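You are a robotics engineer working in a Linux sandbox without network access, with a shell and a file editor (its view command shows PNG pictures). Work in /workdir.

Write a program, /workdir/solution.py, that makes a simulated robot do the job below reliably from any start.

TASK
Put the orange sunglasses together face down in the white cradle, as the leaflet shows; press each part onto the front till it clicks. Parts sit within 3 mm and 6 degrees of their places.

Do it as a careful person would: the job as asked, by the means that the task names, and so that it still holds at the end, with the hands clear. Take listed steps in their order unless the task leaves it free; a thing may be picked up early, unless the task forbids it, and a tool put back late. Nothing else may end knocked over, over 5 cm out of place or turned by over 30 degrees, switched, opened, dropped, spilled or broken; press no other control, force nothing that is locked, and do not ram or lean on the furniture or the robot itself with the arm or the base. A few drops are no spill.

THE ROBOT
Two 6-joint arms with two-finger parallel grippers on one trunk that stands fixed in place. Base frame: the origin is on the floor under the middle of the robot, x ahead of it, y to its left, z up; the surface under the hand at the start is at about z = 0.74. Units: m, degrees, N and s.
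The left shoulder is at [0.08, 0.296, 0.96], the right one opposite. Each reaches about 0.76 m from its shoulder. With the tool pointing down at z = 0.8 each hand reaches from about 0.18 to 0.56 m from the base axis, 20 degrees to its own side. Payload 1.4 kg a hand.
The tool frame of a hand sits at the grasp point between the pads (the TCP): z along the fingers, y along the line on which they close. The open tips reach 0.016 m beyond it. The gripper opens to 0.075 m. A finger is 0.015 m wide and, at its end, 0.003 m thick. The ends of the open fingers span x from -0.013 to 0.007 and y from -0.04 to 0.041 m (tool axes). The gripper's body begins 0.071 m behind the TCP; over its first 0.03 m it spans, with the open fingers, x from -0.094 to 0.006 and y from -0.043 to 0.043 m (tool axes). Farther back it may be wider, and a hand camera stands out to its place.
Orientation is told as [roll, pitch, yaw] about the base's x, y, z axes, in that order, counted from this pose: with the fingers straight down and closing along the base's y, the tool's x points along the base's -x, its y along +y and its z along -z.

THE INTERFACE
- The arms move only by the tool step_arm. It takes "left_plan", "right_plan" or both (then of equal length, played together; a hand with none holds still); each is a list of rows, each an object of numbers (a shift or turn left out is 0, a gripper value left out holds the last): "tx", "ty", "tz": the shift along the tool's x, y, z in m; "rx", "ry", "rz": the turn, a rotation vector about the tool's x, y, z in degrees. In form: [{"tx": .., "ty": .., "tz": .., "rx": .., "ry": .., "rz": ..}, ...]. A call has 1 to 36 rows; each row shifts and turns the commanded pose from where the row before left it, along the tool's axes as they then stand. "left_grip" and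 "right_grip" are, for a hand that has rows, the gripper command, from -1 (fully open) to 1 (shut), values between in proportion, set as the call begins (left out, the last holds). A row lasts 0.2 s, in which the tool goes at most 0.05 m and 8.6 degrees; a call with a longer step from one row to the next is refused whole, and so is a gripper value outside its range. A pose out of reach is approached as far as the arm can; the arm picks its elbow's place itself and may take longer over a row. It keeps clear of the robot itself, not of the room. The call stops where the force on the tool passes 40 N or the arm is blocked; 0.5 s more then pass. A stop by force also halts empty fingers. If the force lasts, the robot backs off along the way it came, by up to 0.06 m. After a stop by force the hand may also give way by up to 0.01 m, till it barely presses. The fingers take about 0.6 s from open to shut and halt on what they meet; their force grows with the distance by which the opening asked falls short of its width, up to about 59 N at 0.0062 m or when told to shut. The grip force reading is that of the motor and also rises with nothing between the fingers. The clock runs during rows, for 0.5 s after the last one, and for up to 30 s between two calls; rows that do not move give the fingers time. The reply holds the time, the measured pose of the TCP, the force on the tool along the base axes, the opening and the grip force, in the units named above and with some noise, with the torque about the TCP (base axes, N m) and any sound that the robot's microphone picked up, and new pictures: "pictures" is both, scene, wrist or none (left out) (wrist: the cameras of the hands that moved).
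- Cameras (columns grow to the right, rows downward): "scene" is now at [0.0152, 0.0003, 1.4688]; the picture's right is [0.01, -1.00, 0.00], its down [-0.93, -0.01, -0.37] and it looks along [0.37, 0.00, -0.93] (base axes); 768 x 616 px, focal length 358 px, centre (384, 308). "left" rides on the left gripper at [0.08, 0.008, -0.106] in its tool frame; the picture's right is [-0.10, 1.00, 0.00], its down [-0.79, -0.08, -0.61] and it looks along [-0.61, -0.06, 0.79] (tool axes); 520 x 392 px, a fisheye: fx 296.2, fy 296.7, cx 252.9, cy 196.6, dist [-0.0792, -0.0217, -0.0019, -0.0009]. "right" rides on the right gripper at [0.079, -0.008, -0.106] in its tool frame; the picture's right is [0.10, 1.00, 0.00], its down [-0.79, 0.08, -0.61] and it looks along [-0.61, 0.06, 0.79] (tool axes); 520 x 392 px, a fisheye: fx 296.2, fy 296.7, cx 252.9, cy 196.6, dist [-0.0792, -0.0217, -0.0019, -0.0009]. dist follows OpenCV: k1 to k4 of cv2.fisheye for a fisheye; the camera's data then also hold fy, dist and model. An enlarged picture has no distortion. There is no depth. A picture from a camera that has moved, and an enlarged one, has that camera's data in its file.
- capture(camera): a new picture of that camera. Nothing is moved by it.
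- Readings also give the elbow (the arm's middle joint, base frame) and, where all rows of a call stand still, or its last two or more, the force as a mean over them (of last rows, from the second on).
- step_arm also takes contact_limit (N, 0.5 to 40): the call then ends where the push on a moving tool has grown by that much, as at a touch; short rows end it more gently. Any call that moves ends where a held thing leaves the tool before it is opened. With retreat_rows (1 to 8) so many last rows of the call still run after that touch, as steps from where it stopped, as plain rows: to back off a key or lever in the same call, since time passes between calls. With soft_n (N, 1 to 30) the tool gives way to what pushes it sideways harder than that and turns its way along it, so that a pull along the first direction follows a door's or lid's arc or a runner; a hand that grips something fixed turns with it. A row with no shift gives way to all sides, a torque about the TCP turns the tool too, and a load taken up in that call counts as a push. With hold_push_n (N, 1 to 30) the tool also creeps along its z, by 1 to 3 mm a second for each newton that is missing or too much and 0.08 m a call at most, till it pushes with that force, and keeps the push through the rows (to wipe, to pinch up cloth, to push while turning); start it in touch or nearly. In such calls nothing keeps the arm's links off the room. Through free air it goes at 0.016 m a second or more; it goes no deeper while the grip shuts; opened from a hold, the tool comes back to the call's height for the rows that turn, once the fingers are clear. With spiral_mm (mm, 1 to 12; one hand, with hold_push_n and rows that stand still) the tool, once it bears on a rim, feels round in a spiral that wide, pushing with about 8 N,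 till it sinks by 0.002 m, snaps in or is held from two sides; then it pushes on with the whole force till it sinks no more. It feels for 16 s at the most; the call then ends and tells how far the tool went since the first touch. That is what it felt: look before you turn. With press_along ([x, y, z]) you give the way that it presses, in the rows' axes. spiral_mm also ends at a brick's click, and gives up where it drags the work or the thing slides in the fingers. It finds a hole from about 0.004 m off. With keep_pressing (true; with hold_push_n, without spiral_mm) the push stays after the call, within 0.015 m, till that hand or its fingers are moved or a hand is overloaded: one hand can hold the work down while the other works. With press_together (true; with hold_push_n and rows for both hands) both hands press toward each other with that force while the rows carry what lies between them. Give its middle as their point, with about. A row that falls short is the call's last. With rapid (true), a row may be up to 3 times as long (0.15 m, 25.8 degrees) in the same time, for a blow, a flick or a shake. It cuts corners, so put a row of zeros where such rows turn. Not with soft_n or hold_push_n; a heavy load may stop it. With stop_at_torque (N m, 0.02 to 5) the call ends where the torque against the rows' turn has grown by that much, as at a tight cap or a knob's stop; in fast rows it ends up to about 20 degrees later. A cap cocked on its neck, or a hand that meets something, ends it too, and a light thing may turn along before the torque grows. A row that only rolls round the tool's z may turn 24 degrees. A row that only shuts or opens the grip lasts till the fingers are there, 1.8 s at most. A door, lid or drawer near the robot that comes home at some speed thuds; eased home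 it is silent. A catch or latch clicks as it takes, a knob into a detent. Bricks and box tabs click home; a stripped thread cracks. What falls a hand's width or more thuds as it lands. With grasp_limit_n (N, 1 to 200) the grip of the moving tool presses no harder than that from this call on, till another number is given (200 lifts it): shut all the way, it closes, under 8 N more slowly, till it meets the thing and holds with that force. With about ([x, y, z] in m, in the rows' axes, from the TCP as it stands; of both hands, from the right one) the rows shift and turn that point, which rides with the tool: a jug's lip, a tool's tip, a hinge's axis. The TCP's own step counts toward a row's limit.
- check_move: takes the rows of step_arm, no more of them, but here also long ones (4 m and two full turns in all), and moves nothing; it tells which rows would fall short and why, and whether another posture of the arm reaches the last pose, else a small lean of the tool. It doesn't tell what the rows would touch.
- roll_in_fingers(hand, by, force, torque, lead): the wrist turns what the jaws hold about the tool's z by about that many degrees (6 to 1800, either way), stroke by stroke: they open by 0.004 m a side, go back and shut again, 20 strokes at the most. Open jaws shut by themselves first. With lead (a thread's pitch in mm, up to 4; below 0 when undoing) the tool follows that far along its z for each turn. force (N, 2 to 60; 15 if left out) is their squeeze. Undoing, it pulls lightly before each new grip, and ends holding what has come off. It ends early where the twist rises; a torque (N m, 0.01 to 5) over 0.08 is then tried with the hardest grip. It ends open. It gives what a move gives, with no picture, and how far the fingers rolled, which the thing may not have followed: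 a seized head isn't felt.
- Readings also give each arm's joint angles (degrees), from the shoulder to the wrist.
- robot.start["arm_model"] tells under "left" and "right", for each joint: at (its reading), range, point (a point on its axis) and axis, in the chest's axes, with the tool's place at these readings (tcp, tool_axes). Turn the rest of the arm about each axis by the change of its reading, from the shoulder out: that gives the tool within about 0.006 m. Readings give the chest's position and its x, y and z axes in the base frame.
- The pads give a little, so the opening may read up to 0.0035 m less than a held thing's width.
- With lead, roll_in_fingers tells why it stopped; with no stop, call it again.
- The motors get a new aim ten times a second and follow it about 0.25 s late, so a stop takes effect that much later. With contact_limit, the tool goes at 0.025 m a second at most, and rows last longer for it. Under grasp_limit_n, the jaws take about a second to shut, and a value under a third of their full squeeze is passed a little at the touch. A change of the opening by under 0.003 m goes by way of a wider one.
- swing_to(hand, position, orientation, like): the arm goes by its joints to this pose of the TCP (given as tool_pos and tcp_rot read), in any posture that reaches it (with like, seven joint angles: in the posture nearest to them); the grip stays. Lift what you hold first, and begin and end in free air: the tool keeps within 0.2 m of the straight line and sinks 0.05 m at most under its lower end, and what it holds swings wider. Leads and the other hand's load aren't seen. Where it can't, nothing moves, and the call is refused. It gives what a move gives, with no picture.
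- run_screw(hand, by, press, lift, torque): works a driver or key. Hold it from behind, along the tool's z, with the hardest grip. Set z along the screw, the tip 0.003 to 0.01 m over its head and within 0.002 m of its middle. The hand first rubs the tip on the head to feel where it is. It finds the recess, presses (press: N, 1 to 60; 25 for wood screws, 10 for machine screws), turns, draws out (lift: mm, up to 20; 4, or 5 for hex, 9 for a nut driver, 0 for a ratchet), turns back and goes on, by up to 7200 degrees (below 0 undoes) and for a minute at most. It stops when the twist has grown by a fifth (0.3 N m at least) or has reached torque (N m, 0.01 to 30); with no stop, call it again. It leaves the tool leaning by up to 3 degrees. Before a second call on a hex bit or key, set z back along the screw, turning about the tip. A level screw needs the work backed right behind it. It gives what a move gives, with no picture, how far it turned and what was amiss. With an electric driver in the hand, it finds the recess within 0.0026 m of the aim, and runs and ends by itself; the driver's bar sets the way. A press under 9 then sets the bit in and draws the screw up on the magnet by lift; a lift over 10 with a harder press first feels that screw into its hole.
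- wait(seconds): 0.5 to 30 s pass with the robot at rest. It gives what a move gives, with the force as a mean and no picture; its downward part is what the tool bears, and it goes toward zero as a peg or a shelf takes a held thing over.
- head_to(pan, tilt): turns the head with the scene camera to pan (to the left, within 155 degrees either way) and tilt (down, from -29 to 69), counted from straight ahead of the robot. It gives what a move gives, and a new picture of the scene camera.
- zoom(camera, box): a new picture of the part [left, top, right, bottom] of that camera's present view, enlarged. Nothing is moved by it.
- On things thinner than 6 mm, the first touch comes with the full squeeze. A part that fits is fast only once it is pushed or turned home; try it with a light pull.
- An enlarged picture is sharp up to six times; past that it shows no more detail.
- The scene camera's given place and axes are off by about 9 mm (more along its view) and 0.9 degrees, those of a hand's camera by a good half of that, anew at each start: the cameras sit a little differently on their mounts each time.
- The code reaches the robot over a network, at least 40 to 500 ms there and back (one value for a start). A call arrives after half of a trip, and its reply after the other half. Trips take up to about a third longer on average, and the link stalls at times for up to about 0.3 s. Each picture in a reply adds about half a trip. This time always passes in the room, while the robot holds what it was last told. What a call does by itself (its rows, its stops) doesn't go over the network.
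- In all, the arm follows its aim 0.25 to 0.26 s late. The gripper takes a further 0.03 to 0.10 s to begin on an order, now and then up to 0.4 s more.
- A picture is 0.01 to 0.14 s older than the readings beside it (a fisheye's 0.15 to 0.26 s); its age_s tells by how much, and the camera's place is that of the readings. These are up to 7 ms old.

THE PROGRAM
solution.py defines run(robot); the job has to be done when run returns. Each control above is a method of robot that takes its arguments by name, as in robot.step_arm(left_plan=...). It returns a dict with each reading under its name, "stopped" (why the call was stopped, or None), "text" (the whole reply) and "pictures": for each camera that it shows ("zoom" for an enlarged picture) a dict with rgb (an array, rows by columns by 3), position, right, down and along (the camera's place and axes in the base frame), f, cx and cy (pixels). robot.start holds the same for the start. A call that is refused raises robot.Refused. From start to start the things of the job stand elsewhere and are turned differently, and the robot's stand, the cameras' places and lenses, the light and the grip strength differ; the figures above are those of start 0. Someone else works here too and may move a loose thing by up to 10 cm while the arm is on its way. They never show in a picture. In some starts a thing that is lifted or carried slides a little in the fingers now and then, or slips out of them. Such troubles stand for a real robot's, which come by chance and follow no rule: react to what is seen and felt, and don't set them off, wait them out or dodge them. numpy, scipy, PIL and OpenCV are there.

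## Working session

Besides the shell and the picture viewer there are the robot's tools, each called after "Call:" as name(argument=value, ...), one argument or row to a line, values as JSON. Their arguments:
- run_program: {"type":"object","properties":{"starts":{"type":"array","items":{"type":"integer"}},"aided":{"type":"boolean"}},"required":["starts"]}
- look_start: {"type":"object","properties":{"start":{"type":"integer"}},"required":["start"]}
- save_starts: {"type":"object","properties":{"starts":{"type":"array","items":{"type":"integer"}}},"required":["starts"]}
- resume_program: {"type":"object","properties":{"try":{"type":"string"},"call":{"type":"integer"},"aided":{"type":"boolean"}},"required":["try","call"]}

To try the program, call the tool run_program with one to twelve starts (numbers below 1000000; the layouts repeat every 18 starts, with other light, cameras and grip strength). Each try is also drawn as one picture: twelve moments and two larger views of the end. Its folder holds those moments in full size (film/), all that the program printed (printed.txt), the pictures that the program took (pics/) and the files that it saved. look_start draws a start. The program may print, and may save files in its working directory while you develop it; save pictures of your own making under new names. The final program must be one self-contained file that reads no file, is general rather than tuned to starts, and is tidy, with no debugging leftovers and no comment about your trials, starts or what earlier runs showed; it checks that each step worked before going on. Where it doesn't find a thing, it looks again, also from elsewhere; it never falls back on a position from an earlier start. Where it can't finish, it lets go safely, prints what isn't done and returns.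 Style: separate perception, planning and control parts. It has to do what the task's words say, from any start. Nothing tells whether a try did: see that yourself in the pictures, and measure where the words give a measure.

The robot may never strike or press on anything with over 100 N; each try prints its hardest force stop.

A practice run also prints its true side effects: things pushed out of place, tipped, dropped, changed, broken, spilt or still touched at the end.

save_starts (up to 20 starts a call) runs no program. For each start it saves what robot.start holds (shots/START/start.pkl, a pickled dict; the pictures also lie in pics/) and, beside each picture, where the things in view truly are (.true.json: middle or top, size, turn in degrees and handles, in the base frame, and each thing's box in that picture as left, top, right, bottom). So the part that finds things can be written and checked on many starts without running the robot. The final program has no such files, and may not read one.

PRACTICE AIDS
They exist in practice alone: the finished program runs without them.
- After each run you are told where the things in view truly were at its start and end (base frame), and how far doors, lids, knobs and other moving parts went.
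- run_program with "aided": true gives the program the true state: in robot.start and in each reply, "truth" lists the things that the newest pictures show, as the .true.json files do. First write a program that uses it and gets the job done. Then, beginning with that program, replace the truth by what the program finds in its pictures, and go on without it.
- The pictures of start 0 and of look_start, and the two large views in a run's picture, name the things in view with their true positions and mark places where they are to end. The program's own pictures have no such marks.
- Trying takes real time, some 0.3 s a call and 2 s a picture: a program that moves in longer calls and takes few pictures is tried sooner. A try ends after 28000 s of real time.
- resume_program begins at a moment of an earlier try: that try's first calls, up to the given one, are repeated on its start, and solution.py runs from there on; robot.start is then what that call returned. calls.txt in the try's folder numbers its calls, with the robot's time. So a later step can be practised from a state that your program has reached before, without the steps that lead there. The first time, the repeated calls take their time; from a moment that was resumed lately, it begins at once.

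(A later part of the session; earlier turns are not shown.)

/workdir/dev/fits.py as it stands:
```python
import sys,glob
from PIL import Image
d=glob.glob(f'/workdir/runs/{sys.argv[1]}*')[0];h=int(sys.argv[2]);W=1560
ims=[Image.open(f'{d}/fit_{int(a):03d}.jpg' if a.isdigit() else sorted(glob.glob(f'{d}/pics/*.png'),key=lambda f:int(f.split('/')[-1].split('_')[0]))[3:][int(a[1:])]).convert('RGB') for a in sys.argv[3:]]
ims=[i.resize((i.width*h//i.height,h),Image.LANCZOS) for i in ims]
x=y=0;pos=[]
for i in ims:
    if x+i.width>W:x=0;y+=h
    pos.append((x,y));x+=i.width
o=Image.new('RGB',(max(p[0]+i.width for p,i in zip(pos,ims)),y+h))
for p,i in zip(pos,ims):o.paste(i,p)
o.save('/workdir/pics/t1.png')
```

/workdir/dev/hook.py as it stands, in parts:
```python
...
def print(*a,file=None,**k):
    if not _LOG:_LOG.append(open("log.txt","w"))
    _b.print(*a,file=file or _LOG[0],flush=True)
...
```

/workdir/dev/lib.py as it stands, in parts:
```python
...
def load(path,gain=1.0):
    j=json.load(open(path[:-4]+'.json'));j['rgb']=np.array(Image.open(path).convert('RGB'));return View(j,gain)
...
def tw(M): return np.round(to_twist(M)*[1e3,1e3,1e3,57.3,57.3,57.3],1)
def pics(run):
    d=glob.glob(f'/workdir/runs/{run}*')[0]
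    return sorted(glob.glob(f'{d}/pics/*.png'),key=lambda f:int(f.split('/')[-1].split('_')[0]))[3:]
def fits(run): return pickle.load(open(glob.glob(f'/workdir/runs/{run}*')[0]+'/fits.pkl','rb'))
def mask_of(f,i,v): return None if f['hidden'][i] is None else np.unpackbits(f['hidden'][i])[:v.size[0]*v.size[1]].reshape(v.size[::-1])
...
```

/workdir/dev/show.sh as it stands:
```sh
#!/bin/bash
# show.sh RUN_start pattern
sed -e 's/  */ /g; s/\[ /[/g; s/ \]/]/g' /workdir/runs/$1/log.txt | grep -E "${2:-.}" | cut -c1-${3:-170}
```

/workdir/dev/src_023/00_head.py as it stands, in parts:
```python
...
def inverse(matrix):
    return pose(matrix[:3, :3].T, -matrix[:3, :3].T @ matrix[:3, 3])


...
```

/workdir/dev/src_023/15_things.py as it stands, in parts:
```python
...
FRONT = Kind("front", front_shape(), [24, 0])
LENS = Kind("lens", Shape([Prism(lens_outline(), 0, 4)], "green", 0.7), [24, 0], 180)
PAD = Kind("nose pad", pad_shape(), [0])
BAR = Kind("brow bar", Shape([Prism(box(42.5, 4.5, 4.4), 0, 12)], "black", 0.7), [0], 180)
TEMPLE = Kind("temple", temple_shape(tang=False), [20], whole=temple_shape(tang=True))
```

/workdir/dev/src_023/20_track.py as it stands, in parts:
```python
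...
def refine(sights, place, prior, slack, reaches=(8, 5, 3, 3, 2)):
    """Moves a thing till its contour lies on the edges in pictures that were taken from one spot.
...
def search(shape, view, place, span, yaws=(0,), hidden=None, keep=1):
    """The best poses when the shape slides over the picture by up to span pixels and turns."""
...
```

```bash
cd /workdir; for s in 20 22 23; do echo "--- $s"; dev/show.sh 024_start$s '.' 170 | sed -n '/== right lens/,$p' | grep -v '\] look' | head -60; done
```

```text
--- 20
[72 f46 p36] == right lens left lean 15 heading -90 cost 13 False
[74 f47 p37] locate 0.89 142 (306.1,235.5,763.9 yaw -73.5 tilt 0.4)
[74 f47 p37] seen [4.2 -3.8 -47.1 -0.1 0.7 -0.5]
[77 f48 p38] locate 0.88 141 (306.2,237.8,763.8 yaw -73.1 tilt 0.6)
[77 f48 p38] seen [-5.9 -1.6 -13.2 -0. 0.2 0.5]
[79 f49 p39] locate 0.83 133 (306.4,238.3,763.7 yaw -73.9 tilt 0.6)
[79 f49 p39] seen [0.2 0.1 -0.1 -0.2 -0. -0.8]
[80 f49 p39] TROUBLE the fingers missed the lens
[87 f51 p42] found ['(333.3,151.5,764.0 yaw 107.1 tilt 0.0)']
[87 f51 p42] == right lens right lean 10 heading 90 cost 12 False
[89 f52 p43] locate 0.88 140 (336.3,153.3,764.1 yaw -73.8 tilt 0.4)
[89 f52 p43] seen [4.1 -2. -48.3 0.6 0.9 -0.]
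[91 f53 p44] locate 0.72 116 (335.7,154.0,764.2 yaw -73.3 tilt 0.9)
[91 f53 p44] seen [-2.5 -1.1 -15.3 -0.2 0.4 0.6]
[93 f54 p45] locate 0.81 130 (335.7,153.4,764.2 yaw -72.9 tilt 1.4)
[93 f54 p45] seen [-1.8 -1.1 -0.8 0.3 0.6 0.2]
[95 f55 p46] locate 0.64 102 (335.5,155.5,764.0 yaw -71.4 tilt 0.7)
[95 f55 p46] seen [3.3 0.5 -0.1 0.4 -1.9 1.4]
[97 f56 p47] locate 0.71 113 (335.6,155.5,764.0 yaw -72.3 tilt 0.5)
[97 f56 p47] seen [-0.3 -0.6 -0.5 -0.1 0.1 -0.5]
[100 f58 p48] load 0.84 3.7 0.04 [-2.4 -0.4 2.8 -1. 0.3 1.9] [-2.7 -0. 5.1 -0.9 0.5 1.]
[102 f59 p49] load 0.84 0.6 0.04 [1.1 -0.1 0.9 -0.7 -0.8 -1.2] [-1.6 -0.1 6. -1.6 -0.4 -0.2]
[116 f87 p56] down 5.4 [-1.5, -0.6, 19.7] clicks 0 elbow 71.5
[123 f87 p56] finger 5.6 [0.6, 1.3, 14.6] 0
[124 f87 p56] press 8.8 [-1.5, -0.1, 18.1] 0
[125 f87 p56] press 8.8 [-1.7, -1.0, 15.8] 0
[126 f87 p56] press 11.7 [-2.7, -1.0, 21.9] 0
[127 f87 p56] press 14.4 [-3.8, -1.7, 28.0] 0
[128 f87 p56] TROUBLE the right lens didn't click
[135 f89 p59] found ['(474.7,-30.4,764.0 yaw 94.6 tilt 0.0)']
[135 f89 p59] == right lens right lean 5 heading 90 cost 14 False
[137 f90 p60] locate 0.35 56 (474.5,-29.0,764.0 yaw -88.7 tilt 0.2)
[138 f91 p61] locate 0.46 74 (473.3,-9.5,740.0 yaw -87.3 tilt 0.1)
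[138 f91 p61] TROUBLE the lens is not where it was
[145 f93 p64] found ['(474.7,-30.4,764.0 yaw 95.1 tilt 0.0)']
[145 f93 p64] == right lens left lean 20 heading -90 cost 14 False
[147 f94 p65] locate 0.51 82 (474.9,-33.6,764.0 yaw -85.1 tilt 0.1)
[148 f95 p66] locate 0.42 68 (479.7,-67.1,740.0 yaw -91.5 tilt 0.0)
[148 f95 p66] TROUBLE the lens is not where it was
[155 f97 p69] found ['(473.9,-32.4,764.0 yaw 94.8 tilt 0.0)']
[155 f97 p69] == right lens right lean 0 heading -90 cost 23 (348.0,0.0,740.0 yaw 0.0 tilt 0.0)
[157 f98 p70] locate 0.49 78 (474.3,-30.0,763.9 yaw 84.5 tilt 0.1)
[158 f99 p71] locate 0.43 69 (473.7,-12.9,740.0 yaw 92.7 tilt 0.0)
[158 f99 p71] TROUBLE the lens is not where it was
Stopped, as the lens is not where it was. Not fitted: right lens, left lens, nose pad, brow bar, left temple, right temple.
--- 22
[91 f66 p47] == right lens left lean 0 heading -90 cost 0 False
[94 f67 p48] locate 0.94 151 (263.6,269.5,763.9 yaw 91.9 tilt 0.3)
[94 f67 p48] seen [4. 4.6 -48.1 -0.3 0.5 1.5]
[97 f68 p49] locate 0.82 132 (263.8,269.4,763.8 yaw 92.0 tilt 0.2)
[97 f68 p49] seen [0.1 0.1 -15.9 0.1 0.5 -0.]
[99 f69 p50] locate 0.86 137 (263.9,268.8,763.8 yaw 91.9 tilt 0.3)
[99 f69 p50] seen [-0.6 0.2 0.3 0.1 0.1 0.1]
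[101 f69 p50] TROUBLE the lens slipped out of the fingers
[109 f71 p53] found ['(267.3,178.9,764.0 yaw 91.7 tilt 0.0)', '(267.0,267.4,764.0 yaw 93.5 tilt 0.0)']
[109 f71 p53] == right lens left lean 0 heading -90 cost 0 False
[112 f72 p54] locate 0.96 153 (266.5,268.5,763.9 yaw 93.6 tilt 0.3)
[112 f72 p54] seen [3.6 4.3 -48. -0.4 0.4 1.2]
[115 f73 p55] locate 0.87 139 (267.0,268.4,763.8 yaw 93.6 tilt 0.2)
[115 f73 p55] seen [-0.6 0.5 -15.1 0.2 0.4 -0.3]
[117 f74 p56] locate 0.88 141 (266.9,267.6,763.7 yaw 93.5 tilt 0.3)
[117 f74 p56] seen [-0.1 -0. 0.2 0.2 0.1 0.3]
[119 f74 p56] TROUBLE the lens slipped out of the fingers
[127 f76 p59] found ['(268.8,183.4,764.0 yaw 91.4 tilt 0.0)', '(272.3,271.8,764.0 yaw 94.0 tilt 0.0)']
[127 f76 p59] == right lens left lean 0 heading -90 cost 10 False
[130 f77 p60] locate 0.94 151 (270.3,267.9,763.9 yaw 94.0 tilt 0.3)
[130 f77 p60] seen [-1.1 2.4 -47.1 -0.2 0.5 1.3]
[133 f78 p61] locate 0.88 140 (270.7,267.7,763.8 yaw 94.2 tilt 0.2)
[133 f78 p61] seen [-0.6 0.2 -15.7 0.1 0.2 0.2]
[135 f79 p62] locate 0.89 142 (270.8,267.7,763.8 yaw 94.3 tilt 0.4)
[135 f79 p62] seen [-0.4 0.7 0.7 0. 0. 0.1]
[136 f79 p62] TROUBLE the fingers missed the lens
[142 f81 p65] found ['(269.3,183.0,764.0 yaw 91.3 tilt 0.0)', '(274.9,270.7,764.0 yaw 97.9 tilt 0.0)']
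[142 f81 p65] == right lens left lean 0 heading -90 cost 20 False
[145 f82 p66] locate 0.95 152 (272.9,266.9,763.9 yaw 97.8 tilt 0.3)
[145 f82 p66] seen [-3.3 3.6 -46.8 -0.6 0. 1.3]
[148 f83 p67] locate 0.88 141 (273.2,266.5,763.8 yaw 98.1 tilt 0.2)
[148 f83 p67] seen [-0.7 0.2 -15.7 0.2 0.4 -0.1]
[150 f84 p68] locate 0.88 141 (273.4,265.6,763.8 yaw 97.9 tilt 0.4)
[150 f84 p68] seen [-0.4 -0.4 0.1 0.1 0.3 0.4]
[151 f84 p68] TROUBLE the fingers missed the lens
[159 f86 p71] found ['(263.0,173.3,764.0 yaw -84.8 tilt 0.0)']
[159 f86 p71] == right lens right lean 15 heading 90 cost 13 False
[161 f87 p72] locate 0.86 138 (264.2,177.8,764.1 yaw -84.9 tilt 0.2)
[161 f87 p72] seen [5.1 0.6 -46.8 0.7 0.7 -0.6]
[163 f88 p73] locate 0.85 136 (264.2,177.9,764.3 yaw -84.8 tilt 0.4)
[163 f88 p73] seen [-3.9 0.1 -15.2 0.2 0.1 0.9]
[165 f89 p74] locate 0.91 145 (264.3,178.1,764.3 yaw -84.8 tilt 0.5)
[165 f89 p74] seen [1.5 0.3 0.5 -0.1 0.3 -0.1]
[168 f91 p75] load 0.94 3.6 0.04 [-1.9 -0.8 2.9 -0. 0.9 1.3] [-2.5 -0.2 5.3 0.1 1. 1.]
[170 f92 p76] load 0.86 0.4 0.04 [0.6 0.1 0.5 -0.4 -0.4 -1.] [-1.9 -0.1 5.8 -0.3 0.6 0.]
[178 f108 p80] down 5.4 [1.0, 2.3, 14.5] clicks 0 elbow 58.4
[185 f108 p80] finger 1.5 [-4.8, -5.2, 4.7] 1
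[189 f109 p82] found []
[191 f110 p84] found []
[193 f111 p86] found []
[195 f112 p88] found []
[197 f113 p90] found []
[197 f113 p90] TROUBLE no lens is to be seen
[199 f114 p92] found []
[201 f115 p94] found []
[203 f116 p96] found []
[205 f117 p98] found []
[207 f118 p100] found []
[207 f118 p100] TROUBLE no lens is to be seen
[209 f119 p102] found []
--- 23
[71 f47 p37] == right lens left lean 0 heading -90 cost 0 False
[73 f48 p38] locate 0.96 153 (371.5,338.7,763.8 yaw 76.5 tilt 0.2)
[73 f48 p38] seen [9. 1.2 -48.5 0.3 0.2 1.4]
[76 f49 p39] locate 0.82 131 (371.4,338.4,763.8 yaw 76.6 tilt 0.2)
[76 f49 p39] seen [-0.5 0.6 -15.5 0.3 0.2 0.4]
[78 f50 p40] locate 0.82 131 (371.4,338.1,763.7 yaw 76.4 tilt 0.3)
[78 f50 p40] seen [-0.5 -0. 0.1 -0.1 0. -0.1]
[79 f50 p40] TROUBLE the fingers missed the lens
[86 f52 p43] found ['(363.8,335.1,764.0 yaw 76.2 tilt 0.0)', '(345.2,249.6,764.0 yaw 77.5 tilt 0.0)']
[86 f52 p43] == right lens left lean 0 heading -90 cost 0 False
[88 f53 p44] locate 0.96 153 (364.4,340.0,763.9 yaw 76.7 tilt 0.2)
[88 f53 p44] seen [9.6 0.8 -49.4 0. 0.4 1.4]
[91 f54 p45] locate 0.82 132 (364.1,340.0,763.8 yaw 76.6 tilt 0.2)
[91 f54 p45] seen [-0.6 0.4 -15.8 -0. 0.3 -0.3]
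[93 f55 p46] locate 0.82 132 (364.0,339.7,763.7 yaw 76.6 tilt 0.4)
[93 f55 p46] seen [0.8 1.3 -0.7 0. 0.1 0.2]
[94 f55 p46] TROUBLE the fingers missed the lens
[101 f57 p49] found ['(355.2,342.1,764.0 yaw 73.5 tilt 0.0)', '(335.7,257.5,764.0 yaw 79.7 tilt 0.0)']
[101 f57 p49] == right lens left lean 0 heading -90 cost 10 False
[103 f58 p50] locate 0.94 150 (353.7,340.8,763.8 yaw 73.9 tilt 0.2)
[103 f58 p50] seen [2. 0.6 -49.2 0.7 0.2 1.4]
[105 f59 p51] locate 0.85 136 (353.4,341.3,763.8 yaw 73.9 tilt 0.2)
[105 f59 p51] seen [-1.1 -0.3 -15.4 -0.4 -0.3 -0.6]
[107 f60 p52] locate 0.84 134 (353.2,340.7,763.7 yaw 73.8 tilt 0.3)
[107 f60 p52] seen [-0.9 -0. -0.9 0.1 0.1 -0.3]
[108 f60 p52] TROUBLE the fingers missed the lens
[115 f62 p55] found ['(327.9,258.7,764.0 yaw -100.6 tilt 0.0)', '(350.2,342.1,764.0 yaw 72.9 tilt 0.0)']
[115 f62 p55] == right lens left lean 0 heading -90 cost 20 False
[117 f63 p56] locate 0.92 148 (348.9,341.2,763.9 yaw 73.3 tilt 0.2)
[117 f63 p56] seen [5.4 0.8 -49.8 0.1 0.8 1.2]
[120 f64 p57] locate 0.86 137 (348.5,339.9,763.8 yaw 73.0 tilt 0.3)
[120 f64 p57] seen [-1.1 -0.8 -14.3 -0.1 0.4 0.1]
[122 f65 p58] locate 0.85 136 (348.0,340.6,763.7 yaw 73.1 tilt 0.3)
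[122 f65 p58] seen [1.4 0.8 -0.5 0.1 -0.2 -0.1]
[124 f66 p59] locate 0.84 135 (348.2,340.5,763.7 yaw 73.1 tilt 0.3)
[124 f66 p59] seen [0.3 -0.3 0.2 -0. -0.1 -0.2]
[125 f66 p59] TROUBLE the left hand was stopped: stopped in row 1 (left hand): the held thing left the tool; the commanded pose is now the measured one
[132 f68 p62] found ['(320.6,247.8,764.0 yaw 83.6 tilt 0.0)']
[132 f68 p62] == right lens left lean 0 heading 180 cost 18 (300.0,28.0,740.0 yaw 0.0 tilt 0.0)
[134 f69 p63] locate 0.94 151 (321.6,259.4,763.9 yaw 83.2 tilt 0.1)
[134 f69 p63] seen [3.7 -14.5 -48.9 0.9 -0. 0.5]
[136 f70 p64] locate 0.8 128 (321.6,259.6,763.8 yaw 83.7 tilt 0.2)
[136 f70 p64] seen [0.2 0.8 -15.7 -0.6 0.5 -0.4]
[138 f71 p65] locate 0.8 128 (321.1,259.1,763.7 yaw 83.6 tilt 0.2)
[138 f71 p65] seen [-1.5 0.5 0.4 -0. -0.2 0.1]
[141 f72 p66] load 0.86 1.8 0.0508 [-0.2 -2.4 -0.3 0.4 0.1 -0.2] [-0. 0.2 0.7 0.8 -0.1 0.]
[144 f72 p66] land 4.1 [-2.2, 1.7, 13.8]
[147 f72 p66] == right lens right lean 5 heading 90 cost 4 False
[150 f73 p67] locate 0.89 143 (294.3,27.7,740.0 yaw -179.9 tilt 0.2)
[150 f73 p67] seen [-4. -1.8 -45. 0. 0. -0.2]
[153 f74 p68] locate 0.8 128 (293.4,28.3,740.0 yaw -179.7 tilt 0.4)
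[153 f74 p68] seen [-2.7 -0.2 -15.4 -0.1 -0.4 0.4]
[155 f75 p69] locate 0.78 124 (294.2,28.0,739.9 yaw -179.8 tilt 0.5)
[155 f75 p69] seen [0.6 -0.3 0.2 -0.1 0.1 -0.2]
[158 f76 p70] load 0.88 0.8 0.0398 [0.3 -0.8 -0.1 -0.1 0.2 0.1] [-0.9 0. 0.2 -0.1 0.2 -0.2]
[160 f77 p71] load 0.85 0.2 0.0398 [-0.3 -0.1 -0.1 0.3 -0.8 0.1] [-1.2 -0. 0.1 0.2 -0.7 -0.1]
[178 f113 p80] down 1.4 [-4.2, -1.9, 5.1] clicks 0 elbow 61.3
[186 f113 p80] finger 2.0 [-2.5, -1.6, 3.4] 0
[187 f113 p80] press 5.1 [1.8, 2.1, 7.9] 1
[191 f114 p82] found []
```

```bash
cd /workdir; python3 dev/fits.py 024_start22 500 67 69 79 89 91 92; for s in 20:80 22:100 22:101 22:118 22:119 22:136 22:151 23:79 23:94 23:108 23:125; do grep -B1 "^${s#*:} " runs/024_start${s%:*}/trace.txt | cut -c1-200; done
```

```text
78 step_arm left {'left_plan': 16} t 170.3 [0.2942, 0.2345, 0.785] [-1.2, 0.7, 2.1] 0.0526 0.0 None []
80 step_arm left {'left_plan': 8, 'grasp_limit_n': 40, 'left_grip': 1.0} t 178.2 [0.294, 0.2364, 0.7868] [-1.3, 1.7, 16.3] 0.011 28.8 None []
98 step_arm left {'left_plan': 15} t 186.7 [0.2514, 0.277, 0.7801] [-0.3, -0.5, 1.5] 0.0526 0.0 None []
100 step_arm left {'left_plan': 8, 'grasp_limit_n': 40, 'left_grip': 1.0} t 189.8 [0.251, 0.276, 0.7803] [1.6, 1.6, 7.3] 0.0392 33.8 None []
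100 step_arm left {'left_plan': 8, 'grasp_limit_n': 40, 'left_grip': 1.0} t 189.8 [0.251, 0.276, 0.7803] [1.6, 1.6, 7.3] 0.0392 33.8 None []
101 step_arm left {'left_plan': 6} t 191.0 [0.2494, 0.2753, 0.7864] [-0.9, 0.6, 0.9] 0.0148 0.0 stopped in row 3 (left hand): the held thing left the tool; the commanded pose is now the measured one [
116 step_arm left {'left_plan': 15} t 228.8 [0.2546, 0.2755, 0.7801] [-0.5, -0.1, 1.0] 0.0526 0.0 None []
118 step_arm left {'left_plan': 8, 'grasp_limit_n': 40, 'left_grip': 1.0} t 232.0 [0.2543, 0.2749, 0.7803] [0.5, -0.1, 7.2] 0.0392 34.2 None []
118 step_arm left {'left_plan': 8, 'grasp_limit_n': 40, 'left_grip': 1.0} t 232.0 [0.2543, 0.2749, 0.7803] [0.5, -0.1, 7.2] 0.0392 34.2 None []
119 step_arm left {'left_plan': 6} t 233.1 [0.2526, 0.2738, 0.784] [0.2, 1.2, 2.4] 0.0122 0.1 stopped in row 3 (left hand): the held thing left the tool; the commanded pose is now the measured one ['s
134 step_arm left {'left_plan': 15} t 270.9 [0.2577, 0.2759, 0.7796] [0.3, -0.5, 1.5] 0.0526 0.1 None []
136 step_arm left {'left_plan': 8, 'grasp_limit_n': 40, 'left_grip': 1.0} t 274.2 [0.2555, 0.2723, 0.7817] [0.6, 1.7, 13.0] 0.0101 3.1 None []
149 step_arm left {'left_plan': 15} t 307.6 [0.2615, 0.2742, 0.78] [-0.2, 0.4, 2.7] 0.0522 0.1 None []
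151 step_arm left {'left_plan': 8, 'grasp_limit_n': 40, 'left_grip': 1.0} t 311.8 [0.2616, 0.2745, 0.7793] [1.0, -0.1, 0.8] 0.0036 34.5 None []
77 step_arm left {'left_plan': 16} t 150.1 [0.3633, 0.3441, 0.7815] [-0.3, 0.2, 1.4] 0.0524 0.2 None []
79 step_arm left {'left_plan': 8, 'grasp_limit_n': 40, 'left_grip': 1.0} t 154.2 [0.3612, 0.3424, 0.782] [-2.0, 0.9, 6.5] 0.0 11.4 None []
92 step_arm left {'left_plan': 16} t 187.7 [0.3542, 0.3449, 0.7822] [-0.4, -0.8, 1.6] 0.0528 0.1 None []
94 step_arm left {'left_plan': 8, 'grasp_limit_n': 40, 'left_grip': 1.0} t 191.8 [0.3527, 0.3444, 0.7824] [-0.9, 0.2, 3.3] 0.0 15.2 None []
106 step_arm left {'left_plan': 16} t 221.7 [0.345, 0.3475, 0.7823] [0.3, -0.6, 2.6] 0.0528 0.1 None []
108 step_arm left {'left_plan': 8, 'grasp_limit_n': 40, 'left_grip': 1.0} t 225.8 [0.3434, 0.3463, 0.7822] [-2.3, 0.2, 3.4] 0.0 16.6 None []
123 step_arm left {'left_plan': 17} t 263.1 [0.34, 0.3461, 0.7811] [-1.1, 0.2, 2.4] 0.0528 0.0 None []
125 step_arm left {'left_plan': 8, 'grasp_limit_n': 40, 'left_grip': 1.0} t 264.9 [0.3396, 0.3457, 0.7801] [-0.9, -1.0, 0.1] 0.0123 0.0 stopped in row 1 (left hand): the held thing left the tool; the 
```

View /workdir/pics/t1.png

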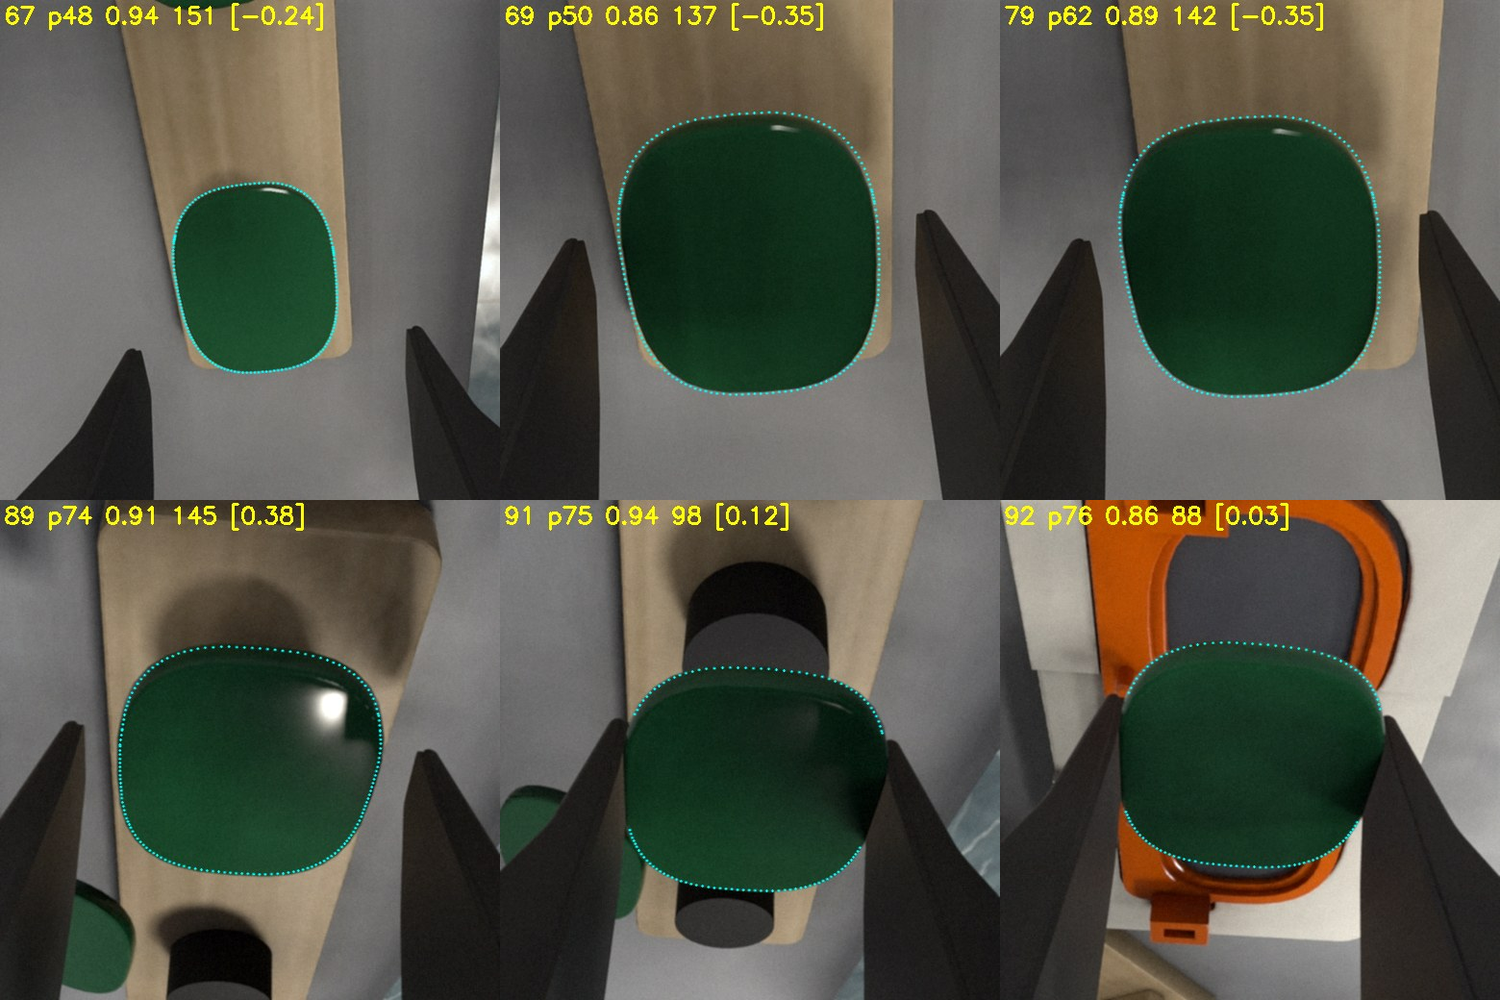

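```bash
cd /workdir; cat > dev/t17.py <<'E'
exec(open('/workdir/dev/lib.py').read())
import re
for run in sys.argv[1:]:
    F=fits(run);P=pics(run);kind=None
    L=open(glob.glob(f'/workdir/runs/{run}*')[0]+'/log.txt').read().splitlines()
    for a in L:
        if '==' in a: kind=[k for k in (FRONT,LENS,PAD,BAR,TEMPLE) if k.name in a][0];print('\n',run[-7:],a.split('==')[1][:44].ljust(44),end=': ')
        if '] locate' in a:
            i=int(re.search(r'f(\d+)',a).group(1));f=F[i];v=load(P[int(f['tags'][0][1:])],f['gain'][0])
            s=list(f['slack']);s[2]=.01
            g=refine([(kind.shape,v,mask_of(f,0,v))],f['place'],f['place'],s,(5,4,3,3,2,2))
            if f['support']>.55: print(f"{tw(inverse(f['place'])@g.place)[2]+float(re.search(r',([0-9.]+) yaw',a).group(1))-(764 if kind in (FRONT,LENS) else 760 if kind is TEMPLE else 740):+.1f}({g.swells[0]*1e3:+.2f})",end=' ')
        if '] load' in a: print('L'+re.findall(r'\[([^\]]*)\]',a)[-1].split()[2],end=' ')
        if '] gauged' in a: print('G'+a.split()[-1],end=' ')
        if '] down' in a: print('D'+a.split()[4],end=' ')
        if 'TROUBLE' in a: print(a.split('TROUBLE')[1][:22],end=' ')
E
python3 dev/t17.py 021_start0 023_start1 023_start9 024_start20 024_start21 024_start22 024_start23 | cut -c1-200
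```

```text
 _start0  front left lean 10 heading 0 cost 7 False  : -1.4(-0.07) -1.5(-0.06) -1.5(-0.07) L1.6 L1.6 G-0.1 D1.9 
 _start0  right lens left lean 10 heading -90 cost 9 : -1.1(+0.01) -1.2(-0.00) -1.2(-0.00) L0.9 L0.1 D1.9 
 _start0  left lens left lean 0 heading -90 cost 0 Fa: -0.5(+0.02) -0.8(+0.01) -1.0(+0.00) L0.4 L-0.3 D1.7 
 _start0  nose pad right lean 0 heading 180 cost 25 (: -4.1(+0.03) -4.4(+0.16) -4.2(+0.15)  the fingers missed th 
 _start0  nose pad right lean 0 heading 180 cost 25 (: -3.1(+0.01) -4.3(+0.18) -4.4(+0.14) L1. 
 _start0  nose pad left lean 10 heading 0 cost 7 Fals: -3.4(+0.03) -3.0(+0.02) -2.5(+0.05) L-2. L-2.4 G3.5 D1.3 
 _start0  brow bar left lean 25 heading -90 cost 21 F: -0.5(-0.03) -0.7(-0.14) -1.1(-0.14) L0.6 L0.4 G0.3 D0.2 
 _start0  left temple right lean 50 heading 0 cost 35: -2.1(-0.17) -5.4(-0.17) -8.5(-0.13) L0.4 L0.5 G-2.3 D-0.2 
 _start0  right temple right lean 20 heading 0 cost 1: -1.4(-0.32) -1.0(-0.36) -9.8(-0.32) L2.1 L2.1 G-3.9 D5.2 L-1.8 D5.5 L-1.8 D8.3 L-1.8 D7.9 L-1.8 D1.4  the right temple didn 
 _start0  right temple left lean 25 heading 0 cost 18:  the temple is not whe  no temple is to be se  no temple is to be se  no temple is to be se 
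 _start1  front left lean 0 heading 0 cost 0 False   : -3.5(-0.15) -3.9(-0.12) -3.8(-0.12) L0.5 L0.4 G-0.1 D2.1 L0.4 D2.2 L0.5 D2.3 L0.5 D2.1 
 _start1  right lens right lean 10 heading 90 cost 10: +3.3(+0.02) +3.5(+0.01) +3.6(+0.01) +3.5(+0.01) L-0.3 L1.8 D1.7 
 _start1  left lens left lean 0 heading 180 cost 18 (: -1.7(-0.02) -1.0(-0.05) -0.9(-0.01) L-0.2 
 _start1  left lens left lean 0 heading -90 cost 0 Fa: -26.0(+0.00) -26.1(-0.00) -26.1(-0.00) L0.5 L-0.4 D2.1 
 _start1  nose pad right lean 0 heading 180 cost 18 (: -5.2(+0.02) -3.6(+0.07) -3.1(+0.05) L1.2 
 _start1  nose pad right lean 0 heading 0 cost 0 Fals: -1.1(+0.07) -0.6(+0.10) -0.1(+0.10) L0.3 L-0.4 G3.5 D1.2 
 _start1  brow bar right lean 0 heading 90 cost 0 Fal: -1.4(-0.06) -0.7(-0.06) -0.1(-0.05) -0.4(-0.05) L1.1 L0.9 G-1.6 D4.2 L0. D0.7 
 _start1  left temple right lean 10 heading 0 cost 7 : -1.2(-0.17) -3.1(-0.11) +0.0(-0.33) -0.3(-0.31) L1.1 L1. G-3.3 D5.3 L-2.5 D5.7 L-2.6 D5.4 L-2.5 D5.3 L-2.5 D5.4 L-2.5 D5.6 L-2.5 D5.2 L-2.5 D5.2 
 _start1  left temple right lean 10 heading 0 cost 7 : -2.5(-0.11) -2.6(-0.20) +0.4(-0.32) +0.6(-0.32) L0.2 L-0.6 G0.3 D1.4  no temple is to be se  no temple is to be se  no temple is to be se  no tem
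 _start1  right temple left lean 30 heading 0 cost 21:  the temple is not whe 
 _start9  front left lean 0 heading 0 cost 0 False   : -1.2(-0.11) -1.5(-0.08) -1.6(-0.07)  the front slipped out 
 _start9  front left lean 0 heading 0 cost 0 False   : -1.1(-0.11) -1.2(-0.08) -1.6(-0.08) -1.6(-0.08) L0.3 L0.3 G-0.2 D2.4 L0.3 D2.4 L0.3 D2.4 L0.3 D0.6 
 _start9  right lens left lean -10 heading 180 cost 2: -0.4(-0.02) -0.2(-0.05) -0.1(-0.05) L0.6 
 _start9  right lens left lean -10 heading 0 cost 26 : -0.8(-0.01) -0.1(-0.06) +0.0(-0.06) L-0.6 
 _start9  right lens left lean 0 heading -90 cost 0 F:  the lens is not where 
 _start9  right lens left lean 0 heading -90 cost 0 F:  the lens is not where 
 _start9  right lens left lean 0 heading -90 cost 10 :  the lens is not where 
 _start9  right lens left lean 0 heading -90 cost 20 :  the lens is not where 
 _start9  right lens left lean 0 heading 0 cost 18 (2:  the lens is not where 
 start20  front left lean 10 heading 0 cost 9 False  : -2.2(-0.12) -2.9(-0.07) -2.6(-0.07) L0.4 L0.4 G-0.2 D0.9 
 start20  right lens left lean 15 heading -90 cost 13: -1.5(+0.00) -2.1(+0.01) -2.3(+0.01)  the fingers missed th 
 start20  right lens right lean 10 heading 90 cost 12: +1.5(+0.00) +2.3(+0.00) +1.5(+0.01) +1.3(-0.00) +0.7(+0.00) L5.1 L6. D5.4  the right lens didn't 
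 start20  right lens right lean 5 heading 90 cost 14 :  the lens is not where 
 start20  right lens left lean 20 heading -90 cost 14:  the lens is not where 
 start20  right lens right lean 0 heading -90 cost 23:  the lens is not where 
 start21  front left lean 5 heading 0 cost 5 False   : +0.5(-0.10) +0.2(-0.06) +0.0(-0.05) L0.6 L0.6 G-0.1 D2.3 L1.2 D0.8 
 start21  right lens left lean 0 heading -90 cost 0 F: -0.8(+0.02) -0.8(+0.01) -1.0(-0.00) L0.4 L0.2 D2.1 
 start21  left lens left lean 0 heading -90 cost 0 Fa: -1.6(+0.01) -0.9(+0.00) -1.0(+0.00) L0.2 L0. D1.8 
 start21  nose pad left lean 5 heading 180 cost 23 (3: -2.4(+0.04) -2.2(+0.07) -2.8(+0.12) L2.7 
 start21  nose pad left lean 0 heading 0 cost 1 False: -4.1(+0.10) -3.1(+0.12) -2.7(+0.10) L0.9 L-1.2 G1.3 D1.0 
 start21  brow bar left lean 0 heading -90 cost 2 Fal: +0.9(+0.03) +1.0(-0.06) +0.6(-0.03) L1.9 L2.1 G1.3 D4.7 L2.6 D1.2 
 start21  left temple right lean 55 heading 0 cost 47: +0.0(-0.18) -0.1(-0.11) -2.9(-0.04) L-0.7 L-0.7 G0.5 D5.5 L-0.3 D6.1 L-0.4 D5.8 L-0.4 D6.0 L-0.5 G-1.0 D2.0 
 start21  right temple right lean 30 heading 0 cost 2: -0.6(-0.24) -0.4(-0.17) -8.2(-0.12) L0.7 L0.6 G0.4 D4.6 
 start22  front left lean 0 heading 0 cost 0 False   : -2.2(-0.15) -2.4(-0.09) -2.3(-0.08) L0.3 L0.3 G-0.1 D2.6 L0.5 D2.3 L0.7 D1.4 
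 start22  right lens left lean 0 heading -90 cost 0 F: -2.3(+0.00) -2.4(-0.01) -2.5(-0.01)  the lens slipped out  
 start22  right lens left lean 0 heading -90 cost 0 F: -2.4(-0.01) -2.7(-0.02) -2.9(-0.02)  the lens slipped out  
 start22  right lens left lean 0 heading -90 cost 10 : -2.4(-0.01) -2.5(-0.01) -2.5(-0.02)  the fingers missed th 
 start22  right lens left lean 0 heading -90 cost 20 : -2.6(-0.01) -2.5(-0.01) -2.8(-0.02)  the fingers missed th 
 start22  right lens right lean 15 heading 90 cost 13: +1.9(+0.01) +2.2(+0.01) +2.1(+0.01) L5.3 L5.8 D5.4  no lens is to be seen  no lens is to be seen  no lens is to be seen  no lens is to be seen  n
 start23  front left lean 0 heading 0 cost 0 False   : -4.8(-0.11) -5.0(-0.08) -5.3(-0.08) -5.0(-0.08) L1.3 L1.2 G-0.1 D1.6 
 start23  right lens left lean 0 heading -90 cost 0 F: -2.9(-0.00) -2.8(-0.01) -3.3(-0.01)  the fingers missed th 
 start23  right lens left lean 0 heading -90 cost 0 F: -2.6(+0.00) -2.8(-0.01) -3.1(-0.01)  the fingers missed th 
 start23  right lens left lean 0 heading -90 cost 10 : -3.0(-0.01) -2.7(-0.01) -3.0(-0.01)  the fingers missed th 
 start23  right lens left lean 0 heading -90 cost 20 : -2.7(-0.01) -2.8(-0.01) -3.1(-0.01) -3.2(-0.01)  the left hand was sto 
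 start23  right lens left lean 0 heading 180 cost 18 : -2.0(+0.00) -1.8(-0.00) -1.9(-0.01) L0.7 
 start23  right lens right lean 5 heading 90 cost 4 F: -24.3(+0.01) -24.4(+0.01) -24.7(+0.00) L0.2 L0.1 D1.4  no lens is to be seen  no lens is to be seen  no lens is to be seen  no lens is to be seen
```

```bash
cd /workdir; grep -A2 -E "^(164|96) " runs/024_start22/trace.txt runs/024_start20/trace.txt | cut -c1-170; python3 - <<'E'
from PIL import Image
import glob,json,numpy as np
ims=[]
for s,p in((20,None),(22,None),(23,None)):
    fs=sorted(glob.glob(f'runs/024_start{s}/pics/*.png'),key=lambda f:int(f.split('/')[-1].split('_')[0]))
    print([f.split('/')[-1] for f in fs[-6:]],sorted(x.split('/')[-1] for x in glob.glob(f'runs/024_start{s}/film/*')))
E
```

```text
runs/024_start22/trace.txt:96 step_arm left {'left_plan': 12} t 182.7 [0.2514, 0.2768, 0.7963] [0.1, -0.7, 1.9] 0.0526 0.0 None []
runs/024_start22/trace.txt-98 step_arm left {'left_plan': 15} t 186.7 [0.2514, 0.277, 0.7801] [-0.3, -0.5, 1.5] 0.0526 0.0 None []
runs/024_start22/trace.txt-100 step_arm left {'left_plan': 8, 'grasp_limit_n': 40, 'left_grip': 1.0} t 189.8 [0.251, 0.276, 0.7803] [1.6, 1.6, 7.3] 0.0392 33.8 None []
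--
runs/024_start22/trace.txt:164 step_arm right {'right_plan': 15} t 345.3 [0.2562, 0.1786, 0.7802] [-2.9, -5.0, 1.7] 0.0529 0.0 None []
runs/024_start22/trace.txt-166 step_arm right {'right_plan': 8, 'grasp_limit_n': 40, 'right_grip': 1.0} t 348.5 [0.2558, 0.1793, 0.7787] [-2.2, -5.2, 0.3] 0.04 37.7 None 
runs/024_start22/trace.txt-167 step_arm right {'right_plan': 6} t 350.4 [0.256, 0.1796, 0.8018] [-0.9, -0.8, -2.1] 0.04 38.3 None []
--
runs/024_start20/trace.txt:96 step_arm right {'right_plan': 17} t 218.0 [0.3222, 0.1512, 0.7857] [0.6, 1.4, 1.0] 0.053 0.0 None []
runs/024_start20/trace.txt-98 step_arm right {'right_plan': 8, 'grasp_limit_n': 40, 'right_grip': 1.0} t 221.7 [0.3215, 0.1505, 0.7829] [0.2, 0.1, -0.8] 0.04 34.9 None []
runs/024_start20/trace.txt-99 step_arm right {'right_plan': 6} t 223.7 [0.3221, 0.1503, 0.8082] [4.9, 7.5, -0.5] 0.04 34.9 None []
['177_zoom.png', '183_scene.png', '184_zoom.png', '185_zoom.png', '187_zoom.png', '188_zoom.png'] ['00_0s.png', '01_23s.png', '02_52s.png', '03_80s.png', '04_100s.png', '05_131s.png', '06_152s.png', '07_190s.png', '08_232s.png', '09_288s.png', '10_320s.png', '11_370s.png']
['267_scene.png', '268_zoom.png', '269_scene.png', '270_zoom.png', '271_scene.png', '272_zoom.png'] ['00_0s.png', '01_52s.png', '02_102s.png', '03_164s.png', '04_246s.png', '05_349s.png', '06_404s.png', '07_413s.png', '08_421s.png', '09_429s.png', '10_438s.png', '11_444s.png']
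['269_scene.png', '270_zoom.png', '271_scene.png', '272_zoom.png', '273_scene.png', '274_zoom.png'] ['00_0s.png', '01_52s.png', '02_102s.png', '03_159s.png', '04_239s.png', '05_378s.png', '06_434s.png', '07_443s.png', '08_452s.png', '09_460s.png', '10_469s.png', '11_475s.png']
```

View /workdir/runs/024_start23/film.png

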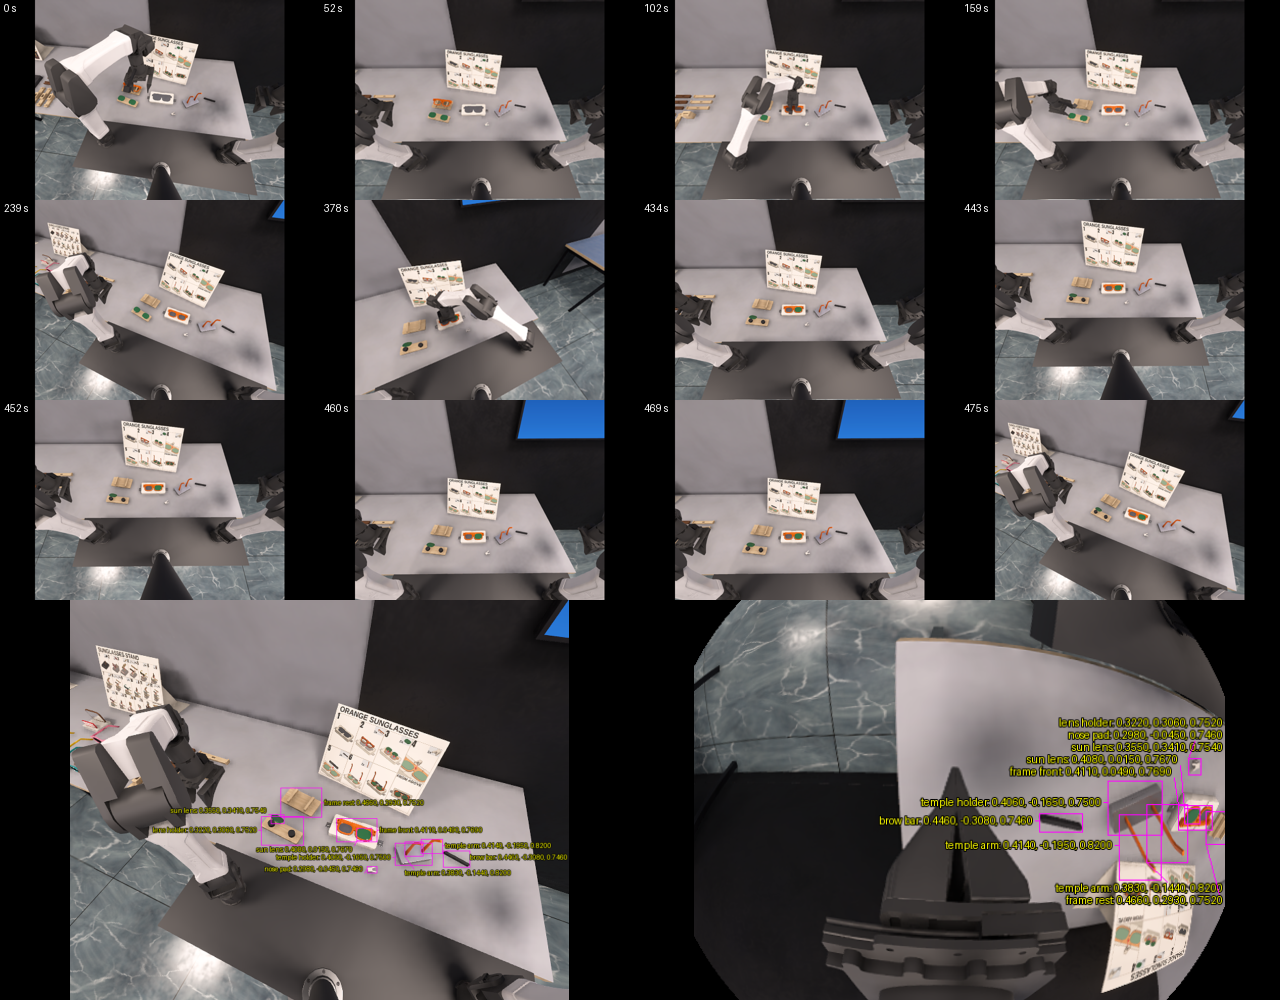

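```bash
cd /workdir; python3 - <<'E'
import re,glob,numpy as np
for d in ['021_start0','023_start1','023_start9','024_start20','024_start21','024_start22','024_start23']:
    T=open(f'runs/{d}/trace.txt').read().splitlines()
    for a,b in zip(T,T[1:]):
        if 'grasp_limit' in b:
            g=lambda s:[np.array(eval(x)) for x in re.findall(r'\[[-0-9., ]+\]',s)[:2]]
            (p,f),(q,h)=g(a),g(b)
            print(d[-7:],b.split()[0],b.split()[2],p[:2],np.round((q-p)*1e3,1),f,h,b.split('] ')[-1][:14])
E
```

```text
_start0 38 left [0.5273 0.2831] [ 0.9 -0.1 -0.4] [-0.1 -1.1  1.9] [-1.3 -0.1  1.2] 0.0211 34.2 No
_start0 74 left [0.3227 0.3242] [-0.2  0.6 -1. ] [-0.6 -1.   2.3] [2.6 0.3 1.4] 0.0398 34.0 No
_start0 101 left [0.3656 0.2489] [-0.1 -0.5 -0.3] [-0.8 -0.6  2.2] [ 0.6 -1.1  1.9] 0.0398 35.3 No
_start0 132 right [ 0.357  -0.0488] [-0.5 -0.4 -1.2] [-0.7 -0.3  1. ] [2.3 1.3 1.5] 0.0153 39.0 No
_start0 147 right [ 0.3558 -0.0482] [ 0.1  0.1 -0.8] [-0.5  0.8  1.4] [1.5 1.2 2.1] 0.015 34.9 Non
_start0 165 left [0.3435 0.0221] [ 1.7 -1.2 -0.7] [-0.4  0.5  1.7] [-2.4  2.1  0.9] 0.0129 34.7 No
_start0 201 left [0.5636 0.1153] [ 1.2 -1.1 -0.3] [-3.8  0.   0.9] [ 6.3 -1.2  4.6] 0.0082 43.7 No
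_start0 238 right [ 0.4781 -0.1775] [ 0.6  0.5 -0.7] [-3.9 -2.1  1.3] [ 0.4 -1.   0.2] 0.0044 36.3 No
_start0 273 right [ 0.477  -0.2399] [ 0.4  0.1 -1.5] [-0.6  1.4  1.3] [-4.1 -1.2 -0.2] 0.0044 38.1 No
_start1 39 left [0.4347 0.1308] [-0.3  0.2 -1. ] [-1.  -0.2  1.7] [ 2.1 -1.1  3.3] 0.0213 34.7 No
_start1 107 right [0.2288 0.1841] [ 0.   2.9 -0.3] [-1.3 -2.3  1.7] [-1.7 -7.   0.5] 0.04 35.0 None
_start1 139 left [0.2155 0.0757] [-0.2  0.2 -0.1] [-2.   0.1  1.8] [ 1.1 -1.3  1.6] 0.051 34.1 Non
_start1 160 left [0.3141 0.104 ] [-0.9  0.9 -1.1] [-0.4 -0.3  1.8] [ 1.7 -1.   3.2] 0.0398 35.1 No
_start1 201 right [ 0.3458 -0.3368] [ 0.   0.3 -0.3] [0.7 0.1 1.6] [-3.2  0.4  2.3] 0.0125 30.7 No
_start1 222 right [0.3161 0.1185] [-0.6  1.3 -1.6] [-1.9 -1.2  1.6] [-1.  -0.9  1.1] 0.0125 31.0 No
_start1 256 right [ 0.2548 -0.0742] [-0.7 -0.7 -0.9] [0.6 0.  2.3] [1.2 1.2 0.9] 0.0083 44.7 No
_start1 310 right [ 0.4589 -0.1619] [-0.5 -0.1 -1.5] [-0.1  0.6  1.8] [-2.8 -1.1  0.4] 0.0043 35.3 No
_start1 434 right [ 0.4679 -0.2214] [ 0.7 -0.7 -0.3] [-1.8 -0.6  1.3] [2.6 0.  3.3] 0.0043 36.3 No
_start9 38 left [0.4175 0.3081] [-0.2 -0.1 -0.2] [0.1 0.7 2.2] [-0.4 -0.4  4. ] 0.0213 36.7 No
_start9 54 left [0.405  0.3059] [-0.2 -0.2 -0.2] [0.1 0.1 2.1] [-0.9  0.1  3.3] 0.0212 35.7 No
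_start9 117 left [0.2229 0.3221] [-0.9  0.  -0.5] [-1.1 -0.8  1.5] [ 3.  -0.4  2.9] 0.051 36.2 Non
_start9 136 left [0.2158 0.2315] [ 0.3  0.2 -0.2] [ 0.4 -0.4  1.5] [-2.   0.1  2.1] 0.051 36.6 Non
start20 40 left [0.5283 0.2325] [-0.2  0.  -0.5] [-0.3  0.5  1.2] [ 1.  -0.3  4.3] 0.0212 32.3 No
start20 80 left [0.2942 0.2345] [-0.2  1.9  1.8] [-1.2  0.7  2.1] [-1.3  1.7 16.3] 0.011 28.8 Non
start20 98 right [0.3222 0.1512] [-0.7 -0.7 -2.8] [0.6 1.4 1. ] [ 0.2  0.1 -0.8] 0.04 34.9 None
start21 39 left [0.5315 0.3799] [-0.3  0.4 -0.5] [-0.1 -0.5  1.5] [-3.4 -0.9  2.5] 0.0212 35.5 No
start21 83 left [0.3726 0.2811] [ 0.4  0.  -0.2] [-0.4 -0.8  2.3] [-2.8 -0.6  1.4] 0.0399 35.5 No
start21 114 left [0.3458 0.1905] [-0.1  0.5 -0.9] [-0.3 -0.2  0.6] [-1.8  0.8  2.1] 0.0399 36.1 No
start21 147 left [0.5462 0.2315] [ 1.3 -0.4 -1.8] [-6.8  0.9  0.8] [ 4.7 -1.5  2.9] 0.0124 41.0 No
start21 165 left [ 0.3291 -0.0122] [ 0.9 -1.4 -0.9] [0.  1.7 1.7] [-1.4  1.6  1.5] 0.0122 37.0 No
start21 199 left [ 0.3323 -0.1113] [ 0.6 -1.6 -1.1] [-0.7 -0.1  1.4] [-4.7  6.7  1.4] 0.0084 37.6 No
start21 244 right [ 0.4351 -0.0711] [0.9 1.8 1.4] [-2.7 -1.3  1.9] [1.3 0.2 1.8] 0.0044 52.0 No
start21 334 right [ 0.475  -0.1191] [1.5 0.5 0.7] [-2.5 -1.9  0.2] [-3.6 -2.1  0.4] 0.004 42.7 Non
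start22 38 left [0.4829 0.2496] [-0.1  0.2 -0.1] [ 0.5 -0.1  1.2] [-0.7  0.2  3.3] 0.0212 36.9 No
start22 100 left [0.2514 0.277 ] [-0.4 -1.   0.2] [-0.3 -0.5  1.5] [1.6 1.6 7.3] 0.0392 33.8 No
start22 118 left [0.2546 0.2755] [-0.3 -0.6  0.2] [-0.5 -0.1  1. ] [ 0.5 -0.1  7.2] 0.0392 34.2 No
start22 136 left [0.2577 0.2759] [-2.2 -3.6  2.1] [ 0.3 -0.5  1.5] [ 0.6  1.7 13. ] 0.0101 3.1 Non
start22 151 left [0.2615 0.2742] [ 0.1  0.3 -0.7] [-0.2  0.4  2.7] [ 1.  -0.1  0.8] 0.0036 34.5 No
start22 166 right [0.2562 0.1786] [-0.4  0.7 -1.5] [-2.9 -5.   1.7] [-2.2 -5.2  0.3] 0.04 37.7 None
start23 40 left [0.4668 0.2917] [ 0.1 -0.9 -0.5] [-2.  -0.4  0.8] [ 0.7 -0.1  4.1] 0.0213 31.8 No
start23 79 left [0.3633 0.3441] [-2.1 -1.7  0.5] [-0.3  0.2  1.4] [-2.   0.9  6.5] 0.0 11.4 None 
start23 94 left [0.3542 0.3449] [-1.5 -0.5  0.2] [-0.4 -0.8  1.6] [-0.9  0.2  3.3] 0.0 15.2 None 
start23 108 left [0.345  0.3475] [-1.6 -1.2 -0.1] [ 0.3 -0.6  2.6] [-2.3  0.2  3.4] 0.0 16.6 None 
start23 125 left [0.34   0.3461] [-0.4 -0.4 -1. ] [-1.1  0.2  2.4] [-0.9 -1.   0.1] 0.0123 0.0 sto
start23 139 left [0.3165 0.2605] [ 1.  -0.8 -0.5] [ 0.9 -1.1  1.1] [-0.8 -0.1  1.7] 0.0508 32.5 No
start23 156 right [0.29   0.0311] [-0.6  1.1  0. ] [-2.6 -3.1  1.7] [0.  0.6 1.9] 0.0398 32.5 No
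```

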